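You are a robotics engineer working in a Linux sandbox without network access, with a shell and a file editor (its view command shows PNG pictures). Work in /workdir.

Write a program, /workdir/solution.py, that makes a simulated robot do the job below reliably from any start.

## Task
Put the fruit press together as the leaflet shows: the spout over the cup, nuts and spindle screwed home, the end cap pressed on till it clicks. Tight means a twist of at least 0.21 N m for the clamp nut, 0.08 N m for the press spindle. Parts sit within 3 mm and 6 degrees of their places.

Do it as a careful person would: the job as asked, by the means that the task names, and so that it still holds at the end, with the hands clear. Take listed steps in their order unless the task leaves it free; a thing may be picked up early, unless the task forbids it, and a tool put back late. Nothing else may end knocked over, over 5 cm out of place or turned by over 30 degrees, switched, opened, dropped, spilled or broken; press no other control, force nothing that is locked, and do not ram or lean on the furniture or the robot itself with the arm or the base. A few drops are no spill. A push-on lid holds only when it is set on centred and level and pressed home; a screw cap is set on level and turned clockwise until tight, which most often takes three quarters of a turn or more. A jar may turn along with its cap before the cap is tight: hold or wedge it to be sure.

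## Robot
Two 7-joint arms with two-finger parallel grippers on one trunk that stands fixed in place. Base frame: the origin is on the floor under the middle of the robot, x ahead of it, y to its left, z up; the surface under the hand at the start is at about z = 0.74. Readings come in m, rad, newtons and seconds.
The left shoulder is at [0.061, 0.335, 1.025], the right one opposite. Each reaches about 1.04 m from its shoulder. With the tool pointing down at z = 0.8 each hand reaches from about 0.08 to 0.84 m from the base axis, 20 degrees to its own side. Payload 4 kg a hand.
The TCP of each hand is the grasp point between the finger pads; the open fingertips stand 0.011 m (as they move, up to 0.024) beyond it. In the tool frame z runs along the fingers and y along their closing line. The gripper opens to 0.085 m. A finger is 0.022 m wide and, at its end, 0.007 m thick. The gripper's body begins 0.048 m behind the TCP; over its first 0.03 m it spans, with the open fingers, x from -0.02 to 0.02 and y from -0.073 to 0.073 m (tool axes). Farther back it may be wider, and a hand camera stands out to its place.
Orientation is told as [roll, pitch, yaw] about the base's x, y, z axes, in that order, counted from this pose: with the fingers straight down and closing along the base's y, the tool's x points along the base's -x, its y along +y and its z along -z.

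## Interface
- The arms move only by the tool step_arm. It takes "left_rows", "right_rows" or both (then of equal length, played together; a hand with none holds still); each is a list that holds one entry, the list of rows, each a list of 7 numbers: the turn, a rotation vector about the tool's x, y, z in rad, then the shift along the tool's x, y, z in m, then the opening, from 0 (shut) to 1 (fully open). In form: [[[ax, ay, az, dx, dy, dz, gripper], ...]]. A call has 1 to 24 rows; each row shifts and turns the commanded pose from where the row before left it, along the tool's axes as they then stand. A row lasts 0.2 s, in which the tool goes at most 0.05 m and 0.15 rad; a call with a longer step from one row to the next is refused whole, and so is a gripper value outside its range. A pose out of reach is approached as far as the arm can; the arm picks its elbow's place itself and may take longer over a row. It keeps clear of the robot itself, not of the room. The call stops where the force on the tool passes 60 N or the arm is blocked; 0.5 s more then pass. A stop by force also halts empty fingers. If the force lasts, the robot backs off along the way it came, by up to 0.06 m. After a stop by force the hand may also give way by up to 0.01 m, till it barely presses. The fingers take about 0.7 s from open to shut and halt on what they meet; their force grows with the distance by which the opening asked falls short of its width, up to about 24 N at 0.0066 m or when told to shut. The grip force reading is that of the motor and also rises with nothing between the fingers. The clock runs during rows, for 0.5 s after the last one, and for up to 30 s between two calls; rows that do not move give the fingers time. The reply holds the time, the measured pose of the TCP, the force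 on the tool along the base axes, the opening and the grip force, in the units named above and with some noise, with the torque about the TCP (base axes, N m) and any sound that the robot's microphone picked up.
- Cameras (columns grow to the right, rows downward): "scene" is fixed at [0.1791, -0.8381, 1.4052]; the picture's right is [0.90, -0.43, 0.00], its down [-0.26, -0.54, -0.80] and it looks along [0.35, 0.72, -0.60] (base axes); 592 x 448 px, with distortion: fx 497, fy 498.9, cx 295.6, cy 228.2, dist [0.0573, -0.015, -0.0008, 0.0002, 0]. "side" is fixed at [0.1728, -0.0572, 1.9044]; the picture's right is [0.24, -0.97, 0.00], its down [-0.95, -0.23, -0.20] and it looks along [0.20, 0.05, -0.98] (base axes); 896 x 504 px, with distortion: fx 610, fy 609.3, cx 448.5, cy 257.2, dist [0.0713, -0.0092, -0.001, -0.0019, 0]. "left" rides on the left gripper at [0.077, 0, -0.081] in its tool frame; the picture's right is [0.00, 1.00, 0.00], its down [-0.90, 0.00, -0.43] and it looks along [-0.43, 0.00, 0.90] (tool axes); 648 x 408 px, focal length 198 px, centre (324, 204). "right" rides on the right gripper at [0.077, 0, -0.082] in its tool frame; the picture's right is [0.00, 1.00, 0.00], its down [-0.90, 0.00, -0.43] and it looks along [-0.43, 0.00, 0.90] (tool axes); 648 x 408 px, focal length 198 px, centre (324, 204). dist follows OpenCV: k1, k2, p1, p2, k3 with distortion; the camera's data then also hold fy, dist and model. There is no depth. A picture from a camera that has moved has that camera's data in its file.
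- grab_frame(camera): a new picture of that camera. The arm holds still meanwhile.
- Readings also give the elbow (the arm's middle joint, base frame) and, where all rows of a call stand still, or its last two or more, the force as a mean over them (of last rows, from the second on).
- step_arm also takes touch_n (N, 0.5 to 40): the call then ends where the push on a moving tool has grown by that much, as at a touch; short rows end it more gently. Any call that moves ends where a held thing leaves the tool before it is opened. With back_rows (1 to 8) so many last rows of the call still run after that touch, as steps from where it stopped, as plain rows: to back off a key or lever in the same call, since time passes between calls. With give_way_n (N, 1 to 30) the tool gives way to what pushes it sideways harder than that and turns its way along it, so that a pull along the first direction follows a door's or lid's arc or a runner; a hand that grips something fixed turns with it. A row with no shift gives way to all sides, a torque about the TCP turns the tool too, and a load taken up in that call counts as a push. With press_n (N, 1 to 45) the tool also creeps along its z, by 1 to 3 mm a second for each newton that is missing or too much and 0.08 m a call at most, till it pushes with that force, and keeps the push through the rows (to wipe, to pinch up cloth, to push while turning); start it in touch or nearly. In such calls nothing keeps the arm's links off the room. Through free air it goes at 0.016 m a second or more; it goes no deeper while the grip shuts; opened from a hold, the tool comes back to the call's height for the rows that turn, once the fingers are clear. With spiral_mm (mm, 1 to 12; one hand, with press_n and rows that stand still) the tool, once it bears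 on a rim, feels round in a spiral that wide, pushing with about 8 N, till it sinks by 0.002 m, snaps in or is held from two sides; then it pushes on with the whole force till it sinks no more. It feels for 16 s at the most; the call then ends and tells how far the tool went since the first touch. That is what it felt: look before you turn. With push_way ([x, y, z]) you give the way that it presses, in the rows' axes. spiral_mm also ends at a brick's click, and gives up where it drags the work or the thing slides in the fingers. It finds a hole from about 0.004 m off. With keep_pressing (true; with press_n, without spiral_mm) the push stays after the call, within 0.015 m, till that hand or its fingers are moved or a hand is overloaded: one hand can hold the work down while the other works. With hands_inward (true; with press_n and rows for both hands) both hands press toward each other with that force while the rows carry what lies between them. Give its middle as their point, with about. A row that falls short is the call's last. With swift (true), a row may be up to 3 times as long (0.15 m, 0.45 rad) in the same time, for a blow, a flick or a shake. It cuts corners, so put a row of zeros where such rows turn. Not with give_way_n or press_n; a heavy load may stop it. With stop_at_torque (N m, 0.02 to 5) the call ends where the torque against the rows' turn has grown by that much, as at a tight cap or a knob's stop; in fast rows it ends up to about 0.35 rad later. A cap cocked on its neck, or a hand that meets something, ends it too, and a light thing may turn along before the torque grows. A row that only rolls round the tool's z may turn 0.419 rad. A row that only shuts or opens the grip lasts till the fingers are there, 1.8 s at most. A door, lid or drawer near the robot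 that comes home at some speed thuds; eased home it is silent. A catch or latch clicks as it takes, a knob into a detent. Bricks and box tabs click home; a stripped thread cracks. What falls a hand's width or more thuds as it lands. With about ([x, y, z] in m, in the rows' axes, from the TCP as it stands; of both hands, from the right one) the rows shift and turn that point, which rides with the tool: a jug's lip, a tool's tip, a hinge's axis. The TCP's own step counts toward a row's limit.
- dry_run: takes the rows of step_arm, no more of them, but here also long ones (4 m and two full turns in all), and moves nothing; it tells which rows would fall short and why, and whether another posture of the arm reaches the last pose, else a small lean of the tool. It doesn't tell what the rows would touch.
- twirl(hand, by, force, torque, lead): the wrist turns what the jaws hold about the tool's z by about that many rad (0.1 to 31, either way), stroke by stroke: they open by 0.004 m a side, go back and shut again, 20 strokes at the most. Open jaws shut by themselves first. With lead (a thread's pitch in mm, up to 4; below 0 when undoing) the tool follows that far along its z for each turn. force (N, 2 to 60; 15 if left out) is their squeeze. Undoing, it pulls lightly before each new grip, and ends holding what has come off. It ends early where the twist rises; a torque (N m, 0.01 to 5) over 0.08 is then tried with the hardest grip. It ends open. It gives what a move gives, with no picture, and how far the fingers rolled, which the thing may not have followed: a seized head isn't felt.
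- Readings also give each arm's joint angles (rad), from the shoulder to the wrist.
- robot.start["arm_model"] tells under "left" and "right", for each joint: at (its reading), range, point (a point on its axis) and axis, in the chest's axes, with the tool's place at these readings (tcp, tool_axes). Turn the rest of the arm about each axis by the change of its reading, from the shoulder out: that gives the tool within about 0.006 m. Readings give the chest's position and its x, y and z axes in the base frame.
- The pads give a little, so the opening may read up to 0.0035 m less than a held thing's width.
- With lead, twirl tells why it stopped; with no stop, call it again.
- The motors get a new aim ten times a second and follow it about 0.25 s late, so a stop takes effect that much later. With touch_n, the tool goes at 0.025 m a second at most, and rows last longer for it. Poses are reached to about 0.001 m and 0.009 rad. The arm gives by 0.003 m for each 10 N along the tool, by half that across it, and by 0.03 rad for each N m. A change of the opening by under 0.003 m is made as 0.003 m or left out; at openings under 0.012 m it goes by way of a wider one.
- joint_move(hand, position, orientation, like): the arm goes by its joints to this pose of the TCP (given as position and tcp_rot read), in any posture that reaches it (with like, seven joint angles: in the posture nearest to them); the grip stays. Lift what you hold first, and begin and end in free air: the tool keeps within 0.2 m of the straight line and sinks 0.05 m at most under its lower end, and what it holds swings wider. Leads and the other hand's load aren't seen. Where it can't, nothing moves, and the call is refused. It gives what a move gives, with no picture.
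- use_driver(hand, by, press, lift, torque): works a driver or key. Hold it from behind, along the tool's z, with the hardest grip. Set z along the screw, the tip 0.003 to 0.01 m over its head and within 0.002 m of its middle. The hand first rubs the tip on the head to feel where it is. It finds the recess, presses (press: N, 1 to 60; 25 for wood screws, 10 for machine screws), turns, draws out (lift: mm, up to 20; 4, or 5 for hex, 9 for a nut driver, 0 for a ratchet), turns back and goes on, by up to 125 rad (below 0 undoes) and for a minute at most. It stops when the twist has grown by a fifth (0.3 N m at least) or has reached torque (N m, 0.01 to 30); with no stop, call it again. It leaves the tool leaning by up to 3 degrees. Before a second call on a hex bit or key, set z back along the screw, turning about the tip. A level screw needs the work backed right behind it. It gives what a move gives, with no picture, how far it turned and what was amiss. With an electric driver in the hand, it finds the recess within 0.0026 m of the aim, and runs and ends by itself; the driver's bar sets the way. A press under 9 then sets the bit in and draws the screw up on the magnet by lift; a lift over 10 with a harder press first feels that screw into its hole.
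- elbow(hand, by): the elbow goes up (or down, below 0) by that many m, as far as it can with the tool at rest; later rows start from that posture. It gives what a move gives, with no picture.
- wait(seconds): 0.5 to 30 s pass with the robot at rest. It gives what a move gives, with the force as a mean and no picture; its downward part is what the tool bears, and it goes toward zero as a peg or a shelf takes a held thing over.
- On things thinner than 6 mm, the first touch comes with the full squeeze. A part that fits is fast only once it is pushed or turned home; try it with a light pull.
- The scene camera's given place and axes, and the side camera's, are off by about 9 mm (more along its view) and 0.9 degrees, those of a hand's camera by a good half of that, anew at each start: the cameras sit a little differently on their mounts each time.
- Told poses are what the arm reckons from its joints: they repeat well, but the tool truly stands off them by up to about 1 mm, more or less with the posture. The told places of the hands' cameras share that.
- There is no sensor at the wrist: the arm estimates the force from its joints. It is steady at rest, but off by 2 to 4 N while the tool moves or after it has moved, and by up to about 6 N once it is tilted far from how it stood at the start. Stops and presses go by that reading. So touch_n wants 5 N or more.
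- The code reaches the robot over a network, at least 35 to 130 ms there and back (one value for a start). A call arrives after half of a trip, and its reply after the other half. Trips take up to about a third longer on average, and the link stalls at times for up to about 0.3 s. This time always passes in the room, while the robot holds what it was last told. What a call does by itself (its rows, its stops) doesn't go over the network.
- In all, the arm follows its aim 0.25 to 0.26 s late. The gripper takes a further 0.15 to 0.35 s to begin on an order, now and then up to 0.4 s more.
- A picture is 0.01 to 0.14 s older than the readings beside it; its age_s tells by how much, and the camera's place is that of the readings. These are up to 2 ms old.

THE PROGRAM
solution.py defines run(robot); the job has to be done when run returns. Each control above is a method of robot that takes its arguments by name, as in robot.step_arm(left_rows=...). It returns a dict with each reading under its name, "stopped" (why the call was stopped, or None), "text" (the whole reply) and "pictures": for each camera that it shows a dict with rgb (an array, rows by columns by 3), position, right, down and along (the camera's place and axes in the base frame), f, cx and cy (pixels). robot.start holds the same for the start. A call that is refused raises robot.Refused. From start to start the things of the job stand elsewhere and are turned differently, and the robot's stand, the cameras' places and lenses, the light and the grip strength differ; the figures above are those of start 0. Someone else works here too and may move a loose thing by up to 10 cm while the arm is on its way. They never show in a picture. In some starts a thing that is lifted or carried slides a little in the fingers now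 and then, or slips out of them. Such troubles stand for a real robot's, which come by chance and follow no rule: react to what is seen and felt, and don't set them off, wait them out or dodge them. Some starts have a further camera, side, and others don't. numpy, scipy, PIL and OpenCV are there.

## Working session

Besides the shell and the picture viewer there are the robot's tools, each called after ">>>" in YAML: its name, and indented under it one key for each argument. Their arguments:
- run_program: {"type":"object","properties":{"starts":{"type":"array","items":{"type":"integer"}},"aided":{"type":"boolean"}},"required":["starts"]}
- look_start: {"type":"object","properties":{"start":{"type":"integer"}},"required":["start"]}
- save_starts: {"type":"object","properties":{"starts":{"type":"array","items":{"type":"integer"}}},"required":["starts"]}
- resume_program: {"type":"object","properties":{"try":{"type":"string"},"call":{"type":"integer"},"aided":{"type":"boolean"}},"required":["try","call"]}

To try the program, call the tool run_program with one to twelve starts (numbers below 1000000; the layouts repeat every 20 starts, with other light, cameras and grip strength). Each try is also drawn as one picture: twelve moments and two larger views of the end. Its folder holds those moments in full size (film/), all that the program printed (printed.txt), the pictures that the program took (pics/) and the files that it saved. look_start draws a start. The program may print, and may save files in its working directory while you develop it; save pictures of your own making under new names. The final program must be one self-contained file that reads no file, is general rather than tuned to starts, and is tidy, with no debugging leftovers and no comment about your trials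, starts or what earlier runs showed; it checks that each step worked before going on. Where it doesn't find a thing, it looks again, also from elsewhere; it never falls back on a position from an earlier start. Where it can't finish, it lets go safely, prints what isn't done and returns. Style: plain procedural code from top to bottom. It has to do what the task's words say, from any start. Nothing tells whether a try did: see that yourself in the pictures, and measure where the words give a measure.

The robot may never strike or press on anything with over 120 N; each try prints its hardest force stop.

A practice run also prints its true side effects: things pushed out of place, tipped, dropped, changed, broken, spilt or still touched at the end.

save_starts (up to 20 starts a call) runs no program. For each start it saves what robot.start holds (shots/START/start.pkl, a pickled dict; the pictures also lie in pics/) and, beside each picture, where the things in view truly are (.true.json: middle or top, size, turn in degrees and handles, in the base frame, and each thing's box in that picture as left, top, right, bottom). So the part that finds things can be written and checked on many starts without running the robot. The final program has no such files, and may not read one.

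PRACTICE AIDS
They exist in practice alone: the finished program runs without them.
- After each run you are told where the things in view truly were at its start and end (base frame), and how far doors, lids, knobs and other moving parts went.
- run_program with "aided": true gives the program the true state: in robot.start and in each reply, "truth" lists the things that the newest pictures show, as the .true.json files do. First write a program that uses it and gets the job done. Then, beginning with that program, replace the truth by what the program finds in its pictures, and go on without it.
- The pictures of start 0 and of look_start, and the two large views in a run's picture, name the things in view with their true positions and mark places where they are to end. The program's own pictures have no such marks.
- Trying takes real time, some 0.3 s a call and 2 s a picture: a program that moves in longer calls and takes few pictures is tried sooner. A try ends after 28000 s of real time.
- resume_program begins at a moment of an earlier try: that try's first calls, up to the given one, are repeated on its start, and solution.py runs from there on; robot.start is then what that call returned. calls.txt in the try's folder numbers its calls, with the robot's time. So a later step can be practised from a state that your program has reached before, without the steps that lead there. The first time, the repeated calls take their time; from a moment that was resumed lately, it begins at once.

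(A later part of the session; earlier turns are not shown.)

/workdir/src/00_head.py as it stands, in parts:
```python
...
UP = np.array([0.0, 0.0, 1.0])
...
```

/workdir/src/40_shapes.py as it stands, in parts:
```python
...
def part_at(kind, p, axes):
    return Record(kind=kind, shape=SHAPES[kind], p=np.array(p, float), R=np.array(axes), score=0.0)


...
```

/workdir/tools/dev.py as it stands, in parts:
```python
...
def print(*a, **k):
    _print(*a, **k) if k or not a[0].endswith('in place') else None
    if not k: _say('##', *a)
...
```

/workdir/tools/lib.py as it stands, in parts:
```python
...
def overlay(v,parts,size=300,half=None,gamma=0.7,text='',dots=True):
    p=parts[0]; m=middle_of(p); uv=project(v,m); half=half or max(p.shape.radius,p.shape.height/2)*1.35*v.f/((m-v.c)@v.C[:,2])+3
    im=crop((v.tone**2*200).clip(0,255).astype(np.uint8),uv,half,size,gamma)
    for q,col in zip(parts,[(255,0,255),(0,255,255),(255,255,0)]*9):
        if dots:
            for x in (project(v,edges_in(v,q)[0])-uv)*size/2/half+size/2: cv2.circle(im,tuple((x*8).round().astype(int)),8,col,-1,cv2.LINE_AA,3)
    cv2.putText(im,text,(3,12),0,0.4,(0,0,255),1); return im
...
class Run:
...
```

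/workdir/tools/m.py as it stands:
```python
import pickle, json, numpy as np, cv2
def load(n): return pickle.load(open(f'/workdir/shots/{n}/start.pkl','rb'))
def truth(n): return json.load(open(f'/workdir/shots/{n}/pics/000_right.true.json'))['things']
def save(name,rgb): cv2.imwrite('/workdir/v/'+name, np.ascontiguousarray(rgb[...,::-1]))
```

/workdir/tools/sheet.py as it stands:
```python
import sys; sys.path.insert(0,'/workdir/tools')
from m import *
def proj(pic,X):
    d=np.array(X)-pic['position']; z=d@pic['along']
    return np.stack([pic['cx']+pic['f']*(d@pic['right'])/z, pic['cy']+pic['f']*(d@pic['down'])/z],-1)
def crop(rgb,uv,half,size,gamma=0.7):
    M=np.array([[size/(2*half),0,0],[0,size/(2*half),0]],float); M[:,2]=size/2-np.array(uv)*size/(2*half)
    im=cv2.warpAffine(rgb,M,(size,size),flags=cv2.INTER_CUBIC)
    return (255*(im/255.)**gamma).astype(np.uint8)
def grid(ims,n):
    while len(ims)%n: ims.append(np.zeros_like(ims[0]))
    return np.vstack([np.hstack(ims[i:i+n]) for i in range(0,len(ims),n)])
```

```bash
cd /workdir; cat > tools/lg.sh <<'E'
#!/bin/bash
# lg.sh run from to width
sed -n "${2:-1},${3:-999}p" /workdir/runs/$1/log.txt | grep -vE "== attempt|feel left -?0\.|press base" | sed 's/  */ /g; s/; the commanded pose is now the measured one//' | cut -c1-${4:-150} | awk '{k=$0; sub(/^[^ ]* /,"",k); if (k!=p) print; p=k}'
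E
chmod +x tools/lg.sh; tools/lg.sh 021_start36 18 50; tail -32 runs/021_start36/calls.txt | head -8 | cut -c1-200; echo; tools/lg.sh 021_start28 1 400 | grep -vE "track|held"
```

```text
[127|24] track cap@[ 358.1 -212.1 750. ] tilt 0 s0.56 err[ 0.1 -0.1 0. ] T0 last 0.61
[131|25] track cap@[ 357.9 -211.8 750. ] tilt 0 s0.56 err[-0.1 0.2 0. ] T0 last 0.62
[133|26] held cap@[ 357.2 -211.9 749. ] tilt 0 s0.00 err[-0.9 0.1 -1. ] T0 off [-1. 0.1 0.4] w17.9
[135|27] held cap@[ 357.6 -211.8 765. ] tilt 0 s0.00 err[-0.5 0.2 -1. ] T0 off [-1. 0.1 0.4] w17.9
[135|27] LAB in hand cap@[ 357.6 -211.8 765. ] tilt 0 s0.00 err[-0.5 0.2 -1. ] T0 -> side
[142|27] ## cap: the left arm fell short of its goal
[157|27] ## LAB FAILED cap side
[157|27] ## LAB cap over
[159|27] ## cap: the left arm fell short of its goal
[174|27] ## LAB FAILED cap over
[174|27] ## LAB cap fall
[177|27] ## cap: the left arm fell short of its goal
[191|27] ## LAB FAILED cap fall
[191|27] ## LAB cap end
354 368.0 s step_arm
355 368.8 s step_arm
356 369.6 s step_arm
357 370.5 s step_arm
358 371.3 s step_arm
359 372.1 s step_arm
360 372.9 s step_arm
361 373.7 s step_arm

[84|21] find yoke ['yoke@[ 560.4 -189.3 750. ] tilt 0 s0.83 err[0.4 0.7 0. ] T0 dyaw0.1']
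[84|21] find wheel ['wheel@[ 315.9 -258.6 750. ] tilt 0 s0.70 err[0.9 0.4 0. ] T0']
[84|21] find plunger ['plunger@[380. 477. 750.] tilt 0 s0.64 err[0. 0. 0.] T0']
[84|21] find strainer ['strainer@[355.9 343.3 750. ] tilt 0 s0.70 err[-0.1 0.3 0. ] T0']
[84|21] find basket ['basket@[562. 274. 746.8] tilt 12 s0.46 err[-0.1 1. -2.2] T12']
[84|21] find tray ['tray@[551.4 455. 750. ] tilt 0 s0.50 err[-0.4 -0.1 0. ] T0 dyaw0.8']
[84|21] find cup ['cup@[ 488.4 -291.1 750. ] tilt 0 s0.57 err[0.4 0.9 0. ] T0']
[84|21] find washer ['washer@[ 462.4 -138.8 750. ] tilt 0 s0.69 err[0.4 0.2 0. ] T0', 'washer@[ 468.9 -397.9 740. ] tilt 0 s0.60 err[-0.1 0.1 0. ] T0'
[84|21] find nut ['nut@[316.3 50.1 740. ] tilt 0 s0.65 err[0.3 0.1 0.5] T0', 'nut@[ 389.3 -107.9 750. ] tilt 0 s0.64 err[0.3 0.1 0.5] T0']
[84|21] find cap ['cap@[ 506.5 -153.5 750. ] tilt 0 s0.53 err[0.5 0.5 0. ] T0']
[84|21] find sleeve ['sleeve@[ 441.5 -215.6 750. ] tilt 0 s0.64 err[0.5 0.4 0. ] T0', 'sleeve@[305.4 -12.9 740. ] tilt 0 s0.53 err[0.4 0.1 0. ] T0']
[84|21] find spindle ['spindle@[ 488.2 -214.6 751. ] tilt 0 s0.32 err[0.2 0.4 0.5] T0']
[84|21] ## LAB cap side
[84|21] plan cap@[ 506.5 -153.5 750. ] tilt 0 s0.53 err[0.5 0.5 0. ] T0 left seat c0.9 lean0/0 yaw120/153 st0,0,0,0 o21
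[128|23] plan cap@[ 505.8 -153.7 750. ] tilt 0 s0.53 err[-0.2 0.3 0. ] T0 left seat c1.6 lean0/0 yaw120/153 st0,0,0,0 o21
[140|27] LAB in hand cap@[ 506. -154.3 774.3] tilt 0 s0.00 err[-0. -0.3 0.3] T0 -> side
[147|27] LAB release cap@[ 398.9 -193.6 763.1] tilt 72 s0.00 err[-114.5 -35.3 -17. ] T0
[149|27] ## LAB cap over
[155|27] ## cap: the left arm fell short of its goal
[198|32] find cap ['cap@[ 385.5 -193.6 768. ] tilt 180 s0.43 err[ 0.5 -0.6 0. ] T90']
[198|32] ## cap: no way to take the cap was found
[223|37] find cap ['cap@[ 385.4 -193.6 768. ] tilt 180 s0.43 err[ 0.4 -0.6 0. ] T90']
[223|37] ## cap: no way to take the cap was found
[248|42] find cap ['cap@[ 385.7 -193.6 768. ] tilt 180 s0.43 err[ 0.7 -0.6 0. ] T90']
[248|42] ## cap: no way to take the cap was found
[248|42] ## LAB FAILED cap over
[248|42] ## LAB cap fall
[274|47] find cap ['cap@[ 385.5 -193.6 768. ] tilt 180 s0.45 err[ 0.5 -0.6 0. ] T90']
[274|47] ## cap: no way to take the cap was found
[299|52] find cap ['cap@[ 385.4 -193.7 768. ] tilt 180 s0.43 err[ 0.4 -0.7 0. ] T90']
[299|52] ## cap: no way to take the cap was found
[324|57] find cap ['cap@[ 385.6 -193.5 768. ] tilt 180 s0.42 err[ 0.6 -0.5 0. ] T90']
[324|57] ## cap: no way to take the cap was found
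[349|62] find cap ['cap@[ 385.4 -193.5 768. ] tilt 180 s0.43 err[ 0.4 -0.5 0. ] T90']
[349|62] ## cap: no way to take the cap was found
[374|67] find cap ['cap@[ 385.8 -193.7 768. ] tilt 180 s0.41 err[ 0.8 -0.7 0. ] T90']
[374|67] ## cap: no way to take the cap was found
[398|72] find cap ['cap@[ 385.8 -194.1 768. ] tilt 180 s0.42 err[ 0.8 -1.1 0. ] T90']
[398|72] ## cap: no way to take the cap was found
[424|77] find cap ['cap@[ 385.6 -193.4 768. ] tilt 180 s0.43 err[ 0.6 -0.4 0. ] T90']
[424|77] ## cap: no way to take the cap was found
[424|77] ## LAB FAILED cap fall
[424|77] ## LAB cap end
[450|82] find cap ['cap@[ 385.4 -193.7 768. ] tilt 180 s0.43 err[ 0.4 -0.7 0. ] T90']
[450|82] ## cap: no way to take the cap was found
[475|87] find cap ['cap@[ 385.8 -194. 768. ] tilt 180 s0.41 err[ 0.8 -1. 0. ] T90']
[475|87] ## cap: no way to take the cap was found
[501|92] find cap ['cap@[ 392.9 -197.8 759. ] tilt 90 s0.41 err[ 0.1 -0.3 -0. ] T90']
[535|92] plan cap@[ 392.9 -197.8 759. ] tilt 90 s0.41 err[ 0.1 -0.3 -0. ] T90 left RELAY [ 357.1 -200.1 779.8] c14.7 lean45/17 yaw150/60 st0,-45,0,4 o
[575|96] plan cap@[ 392.6 -198.1 759. ] tilt 90 s0.41 err[-0.2 -0.5 -0. ] T90 left RELAY [ 357.1 -200.1 779.8] c14.7 lean45/17 yaw149/60 st0,-45,0,4 o
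[623|100] feel left 5.3 xy [-0.2 -0. ] F [1.4, -0.3, -0.8] stop
[627|100] plan cap@[ 361.8 -191.3 750. ] tilt 0 s0.00 err[ -0.2 -1.3 -23. ] T29 left seat c0.0 lean0/0 yaw114/153 st0,0,0,0 o21
[638|104] plan cap@[ 359.2 -197.3 750. ] tilt 0 s0.00 err[ 0.2 -0.3 0. ] T0 left seat c0.0 lean0/0 yaw114/153 st0,0,0,0 o21
[643|105] feel left -1.0 xy [0.1 0.7] F [3.7, -0.2, 0.8] 
[649|108] LAB in hand cap@[ 359.4 -197.4 764.5] tilt 0 s0.00 err[-0.6 -0.4 -0.5] T0 -> end
[649|108] ## LAB nut side
[657|110] feel left 5.0 xy [0.2 0.1] F [3.4, -1.4, 1.0] stop
[678|110] plan nut@[316.3 50.1 740. ] tilt 0 s0.65 err[0.3 0.1 0.5] T0 right seat c0.2 lean0/0 yaw-135/-147 st0,0,0,0 o21
[690|112] plan nut@[316.1 50.4 740. ] tilt 0 s0.65 err[0.1 0.4 0.5] T0 right seat c0.2 lean0/0 yaw-135/-147 st0,0,0,0 o21
[702|116] LAB in hand nut@[316.8 50.3 755.9] tilt 0 s0.00 err[0.7 0.3 0.4] T0 -> side
[707|116] LAB release nut@[479.5 353.2 774.4] tilt 72 s0.00 err[159. 295.3 12.3] T0
[708|116] ## LAB nut over
[738|121] find nut ['nut@[467.8 352.4 765.5] tilt 90 s0.46 err[0. 0.2 0.5] T90']
[738|121] plan nut@[467.8 352.4 765.5] tilt 90 s0.46 err[0. 0.2 0.5] T90 left RELAY [453.6 375. 778.5] c14.3 lean30/34 yaw240/180 st0,-60,0,0 o21
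[780|125] plan nut@[467.7 352.2 765.5] tilt 90 s0.46 err[-0.1 0. 0.5] T90 left RELAY [453.6 375. 778.5] c14.3 lean30/34 yaw240/180 st0,-60,0,0 o21
[830|129] feel left 5.1 xy [ 0.6 -0.6] F [1.5, -2.0, 0.8] stop
[834|129] plan nut@[446.5 374.4 750. ] tilt 0 s0.00 err[ 0.5 -0.6 -23.5] T26 left seat c0.0 lean0/0 yaw186/138 st0,0,0,0 o21
[844|133] plan nut@[453.8 373.6 750. ] tilt 0 s0.00 err[-0.2 -0.4 0.5] T0 left seat c0.0 lean0/0 yaw186/138 st0,0,0,0 o21
[855|137] LAB in hand nut@[454.6 373.3 764.8] tilt 0 s0.00 err[0.6 0.3 0.3] T0 -> over
[864|137] LAB release nut@[ 398.6 -223.5 768.7] tilt 72 s0.00 err[ 1.8 -111. 12.7] T0
[866|137] ## nut: lab side
[871|137] ## nut: the left arm fell short of its goal
[916|142] find nut ['nut@[ 392.4 -219.7 765.5] tilt 90 s0.47 err[ 0.3 0.3 -0.5] T90']
[962|149] LAB release nut@[474.5 346.6 829.8] tilt 159 s0.00 err[ 83.7 451.6 61.9] T0
[964|149] ## LAB nut fall
[980|154] find nut ['nut@[454.6 327.5 750. ] tilt 0 s0.65 err[0.6 0.5 0.5] T0']
[980|154] plan nut@[454.6 327.5 750. ] tilt 0 s0.65 err[0.6 0.5 0.5] T0 left seat c0.0 lean0/0 yaw180/153 st0,0,0,0 o21
[994|158] plan nut@[454.4 327.4 750. ] tilt 0 s0.65 err[0.4 0.4 0.5] T0 left seat c0.0 lean0/0 yaw180/153 st0,0,0,0 o21
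[1005|162] LAB in hand nut@[454.2 327.1 765.2] tilt 0 s0.00 err[ 0.2 0.1 -0.3] T0 -> fall
[1009|162] step_arm {} [429.3 454.8 944.2] F [3.3, 1.0, -1.6] Tz -0.04 w 0.0614 ['heard: thud']
[1009|162] ## LAB nut end
[1023|167] find nut ['nut@[443.3 393.3 750. ] tilt 0 s0.66 err[0.3 0.3 0.5] T0']
[1023|167] plan nut@[443.3 393.3 750. ] tilt 0 s0.66 err[0.3 0.3 0.5] T0 left seat c0.1 lean0/0 yaw152/183 st0,0,0,0 o21
[1035|171] plan nut@[443.2 393.1 750. ] tilt 0 s0.66 err[0.2 0.1 0.5] T0 left seat c0.1 lean0/0 yaw225/183 st0,0,0,0 o21
[1049|175] LAB in hand nut@[443.6 393.4 765. ] tilt 0 s0.00 err[0.5 0.3 0.5] T0 -> end
[1049|175] ## LAB cup side
[1060|177] feel left 5.4 xy [ 0.5 -0.3] F [2.5, -1.1, 0.5] stop
[1072|177] plan cup@[ 488.4 -291.1 750. ] tilt 0 s0.57 err[0.4 0.9 0. ] T0 right seat c0.0 lean0/0 yaw-135/-132 st0,0,0,0 o21
[1080|179] plan cup@[ 487.9 -291.4 750. ] tilt 0 s0.57 err[-0.1 0.6 0. ] T0 right seat c0.0 lean0/0 yaw-135/-132 st0,0,0,0 o21
[1092|183] LAB in hand cup@[ 488.1 -291.2 765.8] tilt 0 s0.00 err[ 0.1 -0.2 0.8] T0 -> side
[1101|183] LAB release cup@[482.2 360.2 778.1] tilt 72 s0.00 err[-14.4 636.5 0.8] T0
[1103|183] ## LAB cup over
[1142|188] find cup ['cup@[472. 351.9 771.7] tilt 85 s0.66 err[-0.2 0.2 -0.7] T84']
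[1142|188] plan cup@[472. 351.9 771.7] tilt 85 s0.66 err[-0.2 0.2 -0.7] T84 left RELAY [408.6 293.4 793.2] c14.8 lean25/27 yaw235/210 st0,-60,0,0 o21
[1179|192] plan cup@[471.5 351.6 771.3] tilt 83 s0.66 err[-0.6 -0.2 -0.7] T84 left RELAY [408.6 293.4 793.2] c14.7 lean23/27 yaw236/210 st0,-60,0,0 o2
[1208|193] feel left -1.5 xy [-0.6 -0.9] F [2.8, -0.5, 1.3] 
[1222|196] feel left 4.9 xy [ 0.6 -0.2] F [1.3, 2.5, 0.0] stop
[1227|196] plan cup@[412.1 294.9 758.9] tilt 0 s0.00 err[ 1.1 -0.1 -20.1] T34 left seat c0.0 lean0/0 yaw171/138 st0,0,0,0 o21
[1237|200] plan cup@[425.4 303.4 750. ] tilt 0 s0.00 err[0.4 0.4 0. ] T0 left seat c0.0 lean0/0 yaw180/138 st0,0,0,0 o21
[1250|204] LAB in hand cup@[424.9 302.8 766. ] tilt 0 s0.00 err[-0. -1.2 0. ] T0 -> over
[1260|204] LAB release cup@[ 435.6 -287.8 782. ] tilt 72 s0.00 err[ -4.2 -583.3 3.7] T0
[1261|204] ## cup: lab side
[1293|209] find cup ['cup@[ 450.7 -286.2 750. ] tilt 0 s0.64 err[-0.3 0.8 0. ] T0']
[1293|209] plan cup@[ 450.7 -286.2 750. ] tilt 0 s0.64 err[-0.3 0.8 0. ] T0 right seat c0.1 lean0/0 yaw-135/-162 st0,0,0,0 o21
[1306|213] plan cup@[ 450.7 -286.3 750. ] tilt 0 s0.64 err[-0.3 0.7 0. ] T0 right seat c0.1 lean0/0 yaw-135/-162 st0,0,0,0 o21
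[1318|217] LAB in hand cup@[ 450.9 -286.2 765. ] tilt 0 s0.00 err[-0.1 -0.2 0. ] T0 -> over2
[1318|217] Traceback (most recent call last):
 File "solution.py", line 1817, in run
 _run(robot)
 ~~~~^^^^^^^
 File "solution.py", line 1738, in run
 build()
 ~~~~~^^
 File "solution.py", line 1876, in build
 def build(): _lab()
 ~~~~^^
 File "solution.py", line 1873, in _lab
 persist(kind, 7, attempt, step); _say('## LAB FAILED', kind, a)
 ~~~~~~~^^^^^^^^^^^^^^^^^^^^^^^^
 File "solution.py", line 1706, in persist
 if action(*arguments):
 ~~~~~~^^^^^^^^^^^^
 File "solution.py", line 1779, in g
 r = f(*a, **k)
 File "solution.py", line 1661, in attempt
 at = line_up(hand, goal)
 File "solution.py", line 1857, in line_up
 at = pose(S.base.p + S.base.R @ np.array(a) * MM, goal.at.yaw); travel(hand, viewpoint(hand, at)); set_jaw(hand, S.grip.width + 0.015); _dropped(hand
 ~~~~~~~~~^~~~~~~~~~~~~
numpy._core._exceptions._UFuncNoLoopError: ufunc 'matmul' did not contain a loop with signature matching types (dtype('float64'), dtype('<U5')) -> Non

[1318|217] end
```

```bash
cd /workdir && export OMP_NUM_THREADS=1 && python - <<'E'
exec(open('/workdir/tools/lib.py').read())
R=Run('021_start28')
ims=[]
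for ids in ([28,29,30,31,32,93],[94,95,96,97,98,99]):
    V=[R[i] for i in ids]
    t=[t for t in V[0].truth if t['name']=='end cap'][0]; print(t)
    p=part_at('cap',np.array(t['centre'])-UP*0.009,np.eye(3))
    for v in V:
        t=[t for t in v.truth if t['name']=='end cap'][0]; p=part_at('cap',np.array(t['centre'])-UP*0.009,np.eye(3)); ims.append(overlay(v,[p],200,dots=False,gamma=0.5))
V=[R[i] for i in range(101,107)]
for v in V:
    t=[t for t in v.truth if t['name']=='end cap'][0]; p=part_at('cap',np.array(t['centre'])-UP*0.009,np.eye(3)); ims.append(overlay(v,[p],200,dots=False,gamma=0.5))
f=cv2.imread('runs/021_start36/film.png')[:,:,::-1]
save('a.png',np.vstack([grid(ims,6),cv2.resize(f[600:],(1200,375))]))
E
```

```text
{'name': 'end cap', 'centre': [0.385, -0.193, 0.759], 'size': [0.018, 0.018, 0.018], 'yaw': 60.0, 'tilt': 90, 'foot_top_z': [0.746, 0.771]}
{'name': 'end cap', 'centre': [0.385, -0.193, 0.759], 'size': [0.018, 0.018, 0.018], 'yaw': 60.0, 'tilt': 90, 'foot_top_z': [0.746, 0.771]}
```

View /workdir/v/a.png

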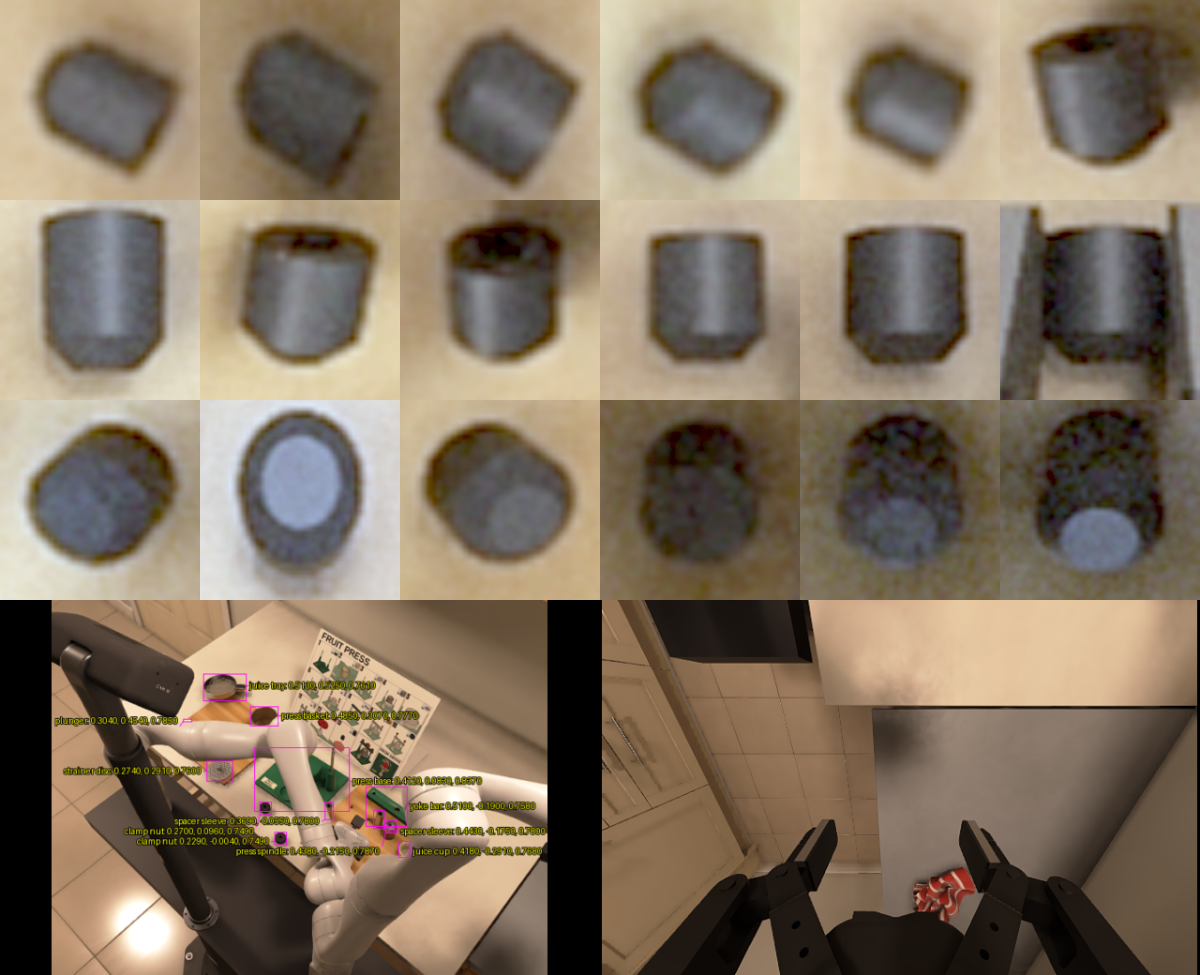

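```bash
cd /workdir && wc -l src/*.py && cat src/00_head.py src/10_arm.py src/20_pictures.py
```

```text
  115 src/00_head.py
   93 src/10_arm.py
  104 src/20_pictures.py
   79 src/30_calibrate.py
  233 src/40_shapes.py
  310 src/50_search.py
  290 src/60_plan.py
  180 src/70_look.py
  166 src/80_handle.py
  172 src/90_main.py
 1742 total
"""Put the fruit press together as the leaflet shows.

Both hand cameras are calibrated from a survey of the table. Every part is found by fitting a
small edge model to several pictures, is looked at again just before it is taken, is checked in
the hand, is set down by touch and is checked in its place before the next step begins.
Lengths are in metres, except in the part models, which are written in millimetres.
"""
import itertools

import cv2
import numpy as np
from scipy.optimize import least_squares
from scipy.spatial import cKDTree
from scipy.spatial.transform import Rotation

PI = np.pi
MM = 0.001
UP = np.array([0.0, 0.0, 1.0])
SIDE = {"left": 1, "right": -1}
TOOL_DOWN = np.diag([-1.0, 1.0, -1.0])
SHOULDER = {hand: np.array([0.06, side * 0.333, 1.025]) for hand, side in SIDE.items()}
UPPER_ARM, FOREARM, WRIST_TO_TCP = 0.421, 0.314, 0.309
LEAST_REACH, MOST_REACH = 0.26, 0.717  # from the shoulder to the wrist
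BOARD_THICKNESS, BOARD_SIDE = 0.010, 0.28
PLATE_THICKNESS, PLATE_MIDDLE, PLATE_SIDES = 0.015, np.array([0, -0.03]), np.array([0.21, 0.19])  # of the press base
LEAFLET_HEIGHT = 0.31

# The hand camera as it is meant to sit on the tool; its true seat is found in calibrate().
CAMERA_PLACE = np.array([0.077, 0.0, -0.082])
CAMERA_AXES = np.array([[0, -0.90245, -0.4308], [1, 0, 0], [0, -0.4308, 0.90245]])

PLAN_SIZE, PLAN_FOCUS = 660, 260  # pixels of a picture redrawn as seen from straight above

TABLE_PATCH = np.array([(0.12, -0.72), (0.84, 0.76)])  # the part of the room that a survey covers
CELL, LAYER, LAYERS = 1.5 * MM, 2.5 * MM, 34  # the grid on which the table is searched


class Record:
    """A plain bundle of named values."""

    def __init__(self, **values):
        self.__dict__.update(values)


class Trouble(Exception):
    """A step did not work out; the caller may look again and retry."""


S = Record()  # what the program knows of the robot and the table


# ---------------------------------------------------------------- geometry

def turn(vector):
    return cv2.Rodrigues(np.array(vector, float))[0]


def spin(angle):
    return turn([0, 0, angle])


def norm(v):
    return np.linalg.norm(v, axis=-1)


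def unit(v):
    return v / (norm(v)[..., None] + 1e-12)


def wrap(angle, period=2 * PI):
    return (angle + period / 2) % period - period / 2


def heading(angle):
    angle = np.asarray(angle, float)
    return np.stack([np.cos(angle), np.sin(angle), 0 * angle], -1)


def lean_of(axis):
    """The level rotation vector that tips the vertical onto this axis."""
    hinge = np.array([-axis[1], axis[0], 0])
    if norm(hinge) < 1e-9:
        return np.array([0.0 if axis[2] > 0 else PI, 0.0, 0.0])
    return unit(hinge) * np.arctan2(norm(hinge), axis[2])


def yaw_of(axes):
    """The turn about the vertical that is left once the lean of the z axis is taken out."""
    level = turn(-lean_of(axes[:, 2])) @ axes
    return np.arctan2(level[1, 0], level[0, 0])


def pose(p, yaw, lean=(0, 0, 0)):
    """A tool pose. The yaw is not wrapped, so it also tells how far the wrist is wound."""
    lean = np.array(lean, float)
    return Record(p=np.array(p, float), yaw=float(yaw), lean=lean, R=turn(lean) @ spin(yaw) @ TOOL_DOWN)


def pose_from(p, axes, near_yaw):
    upright = axes @ TOOL_DOWN
    return pose(p, near_yaw + wrap(yaw_of(upright) - near_yaw), lean_of(upright[:, 2]))


def shifted(at, by):
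    return pose(at.p + by, at.yaw, at.lean)


def at_height(at, height):
    return pose([*at.p[:2], height], at.yaw, at.lean)


def between(a, b, share):
    return pose(a.p + share * (b.p - a.p), a.yaw + share * (b.yaw - a.yaw), a.lean + share * (b.lean - a.lean))


# ---------------------------------------------------------------- moving the arms

def command(name, **arguments):
    try:
        reply = getattr(S.robot, name)(**arguments)
    except S.robot.Refused as refusal:
        raise Trouble(f"{name} was refused: {refusal}")
    if "left_position" in reply:
        S.reading = reply
    S.clicked |= "snap" in str(reply.get("heard"))
    return reply


def measured(hand):
    axes = Rotation.from_euler("xyz", S.reading[hand + "_tcp_rot"]).as_matrix() @ TOOL_DOWN
    wound = SIDE[hand] * (2.4 - S.reading[hand + "_joint angles"][6])
    return pose_from(S.reading[hand + "_position"], axes, wound)


def jaw_width(hand):
    return S.reading[hand + "_gripper_width"]


def tip_reach(width):
    """How far the fingertips stand beyond the TCP at this opening."""
    return np.sqrt(0.05715 ** 2 - (width / 2 - 0.0049) ** 2) - 0.0325


def row(hand, a, b):
    rotation = Rotation.from_matrix(a.R.T @ b.R).as_rotvec()
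    return [float(x) for x in (*rotation, *(a.R.T @ (b.p - a.p)), S.jaw[hand] / 0.085)]


def play(hand, poses, **options):
    """Send one row for each pose. Returns the last reply."""
    for first in range(0, len(poses), 24):
        chunk = [S.aim[hand]] + poses[first:first + 24]
        rows = [row(hand, a, b) for a, b in zip(chunk, chunk[1:])]
        reply = command("step_arm", **{hand + "_rows": [rows]}, **options)
        now, goal = measured(hand), chunk[-1]
        astray = norm(now.p - goal.p) > 0.008 or norm(now.R - goal.R).max() > 0.04
        S.aim[hand] = now if reply["stopped"] or astray or "press_n" in options else goal
        if reply["stopped"] or astray:
            break
    return reply


def line(a, b, step):
    angle = abs(b.yaw - a.yaw) + norm(b.lean - a.lean)
    count = int(max(1, np.ceil(norm(b.p - a.p) / step), np.ceil(angle / 0.14)))
    return [between(a, b, (i + 1) / count) for i in range(count)]


def go(hand, *goals, step=0.045, within=0.0016):
    """Move through free air by way of these poses and come to rest at the last."""
    for most in (0.04, 0.012, 0.006):
        corners = [S.aim[hand], *goals]
        poses = [q for a, b in zip(corners, corners[1:]) for q in line(a, b, step)]
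        reply = play(hand, poses + poses[-1:])
        now, goals = measured(hand), goals[-1:]
        miss = max(norm(now.p - goals[0].p), 0.06 * norm(now.R - goals[0].R).max() - 0.0005)
        if reply["stopped"] or (miss > within and norm(reply[hand + "_ft_force"]) > 14):
            raise Trouble(f"the {hand} hand has met something ({reply['stopped'] or 'it feels a push'})")
        if miss > most:
            raise Trouble(f"the {hand} arm fell short of its goal")
        if miss < within:
            return
        S.aim[hand] = now


def feel_down(hand, goal, step):
    """Go down to this pose, but stop at a touch. Returns how far above it the hand is."""
    for attempt in range(3):
        before = measured(hand).p[2]
        reply = play(hand, line(S.aim[hand], goal, step), touch_n=6)
        height = measured(hand).p[2]
        if not reply["stopped"] or height < goal.p[2] + 0.005 or (attempt and height > before - 0.002):
            break
        go(hand, shifted(S.aim[hand], 0.001 * UP), within=0.004)
    return height - goal.p[2]


def in_reach(hand, *goals):
    """Whether the arm can go by way of these poses from where it is."""
    corners = [S.aim[hand], *goals]
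    poses = corners[:1] + [between(a, b, (i + 1) / 6) for a, b in zip(corners, corners[1:]) for i in range(6)]
    rows = [row(hand, a, b) for a, b in zip(poses, poses[1:])]
    return "every row is in reach" in S.robot.dry_run(**{hand + "_rows": [rows]})["text"].lower()


def set_jaw(hand, width):
    S.jaw[hand] = float(np.clip(width, 0, 0.085))
    return play(hand, [S.aim[hand]] * 3)


# ---------------------------------------------------------------- pictures

def hand_boxes(width):
    """The hand as boxes in the tool frame: least and greatest x, y and z. The first two are the pads."""
    inner, tip = width / 2 / MM, tip_reach(width) / MM
    half = [(-11, inner, tip - 37, 11, inner + 7.5, tip),
            (-11, inner, tip - 37, 11, inner + 13, tip - 6),
            (-11, inner, tip - 37, 11, inner + 17, tip - 11),
            (-14, inner, tip - 55, 14, inner + 22, tip - 17),
            (-19, inner, tip - 70, 19, inner + 31, tip - 42),
            (-14, inner, tip - 70, 14, 46 + 0.65 * inner, tip - 52),
            (-20, 0, -110, 20, 67 + inner / 6, tip - 62)]
    boxes = [b for x0, y0, z0, x1, y1, z1 in half for b in ((x0, y0, z0, x1, y1, z1), (x0, -y1, z0, x1, -y0, z1))]
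    boxes += [(-20, -45, -110, 20, 45, -46), (-40, -45, -160, 40, 45, -76), (30, -26, -130, 104, 26, -74),
              (-56, -19, -160, -30, 19, -80), (-49, -30, -370, 49, 30, -140), (-30, -49, -370, 30, 49, -140)]
    return np.array(boxes).reshape(-1, 2, 3) * MM


def corners_of(boxes):
    return np.where(np.indices((2, 2, 2)).reshape(3, 8).T, boxes[..., 1:, :], boxes[..., :1, :])


def seat_camera(view, seat):
    view.c = view.p + view.R @ (CAMERA_PLACE + seat[:3])
    view.C = view.R @ turn(seat[3:]) @ CAMERA_AXES


def project(view, points):
    d = (points - view.c) @ view.C
    return d[..., :2] / np.maximum(d[..., 2:], 1e-3) * view.f + view.centre


def rays(view, pixels):
    flat = (pixels - view.centre) / view.f
    return unit(np.concatenate([flat, np.ones_like(flat[..., :1])], -1) @ view.C.T)


def sample(image, pixels):
    """The image between its pixels; pixels is a 2-D array of (column, row) pairs."""
    return cv2.remap(image, pixels.astype(np.float32), None, cv2.INTER_LINEAR)


def edge_field(tone, valid, blur=0.7):
    """Edges of light and of hue as doubled-angle vectors, up to 1 long on the crest of a clear edge."""
    light = tone.mean(2, keepdims=True)
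    total = 0
    for image, width in ((tone, blur), ((tone - light) / (light + 0.3), 1.3 * blur)):
        soft = cv2.GaussianBlur(image, (0, 0), width)
        gx, gy = cv2.Scharr(soft, -1, 1, 0) / 32, cv2.Scharr(soft, -1, 0, 1) / 32
        field = np.dstack([np.sum(gx * gx - gy * gy, 2), np.sum(2 * gx * gy, 2)])
        power = np.hypot(field[..., 0], field[..., 1])
        grain = 6 * np.percentile(power[valid], 35) + 3e-5
        total = total + field / (cv2.dilate(power, np.ones((3, 3))) + grain)[..., None]
    return total / np.maximum(1.3, np.hypot(total[..., :1], total[..., 1:]))


def make_view(hand, picture, position, width):
    axes = np.stack([picture["right"], picture["down"], picture["along"]], 1) @ CAMERA_AXES.T
    view = Record(hand=hand, rgb=picture["rgb"], p=np.array(position), R=Rotation.from_matrix(axes).as_matrix(),
                  f=picture["f"], centre=np.array([picture["cx"], picture["cy"]]) - 0.5, width=width, blockers=[])
    seat_camera(view, S.seat[hand])
    view.clear = np.zeros(view.rgb.shape[:2], np.uint8)
    view.clear[3:-3, 3:-3] = 1
    for box in hand_boxes(width)[:15]:
        outline = project(view, view.p + corners_of(box) @ view.R.T).round().astype(np.int32)
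        cv2.fillConvexPoly(view.clear, cv2.convexHull(outline), 0)
    view.clear = cv2.erode(view.clear, np.ones((5, 5)))
    view.tone = np.sqrt(view.rgb / np.percentile(view.rgb[view.clear > 0], 80, axis=0)).astype(np.float32)
    view.edges = edge_field(view.tone, view.clear > 0)
    return view


def snap(hand):
    picture = command("grab_frame", camera=hand)["pictures"][hand]
    return make_view(hand, picture, S.reading[hand + "_position"], jaw_width(hand))


def shown(view, points):
    """Which of these points lie in the picture and not behind the hand."""
    u, v = np.moveaxis(project(view, points).round().clip(0, [647, 407]).astype(int), -1, 0)
    return (view.clear[v, u] > 0) & ((points - view.c) @ view.C[:, 2] > 0.02)


def doubled(direction):
    x, y = direction[..., 0], direction[..., 1]
    return np.stack([x * x - y * y, 2 * x * y], -1)


def picture_normals(view, points, along):
    """Where these edge points show in the picture, and the direction across each edge there."""
    at = project(view, points)
    return at, unit(project(view, points + 0.0001 * along) - at) @ np.array([[0, 1], [-1, 0]])


def path_points(path, spacing):
    """Points spread along a chain of straight lines, and the direction of the line at each."""
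    points, along = [], []
    for a, b in zip(path, path[1:]):
        count = int(np.ceil(norm(b - a) / spacing))
        points += [a + (b - a) * (i + 0.5) / count for i in range(count)]
        along += [unit(b - a)] * count
    return np.array(points), np.array(along)
```

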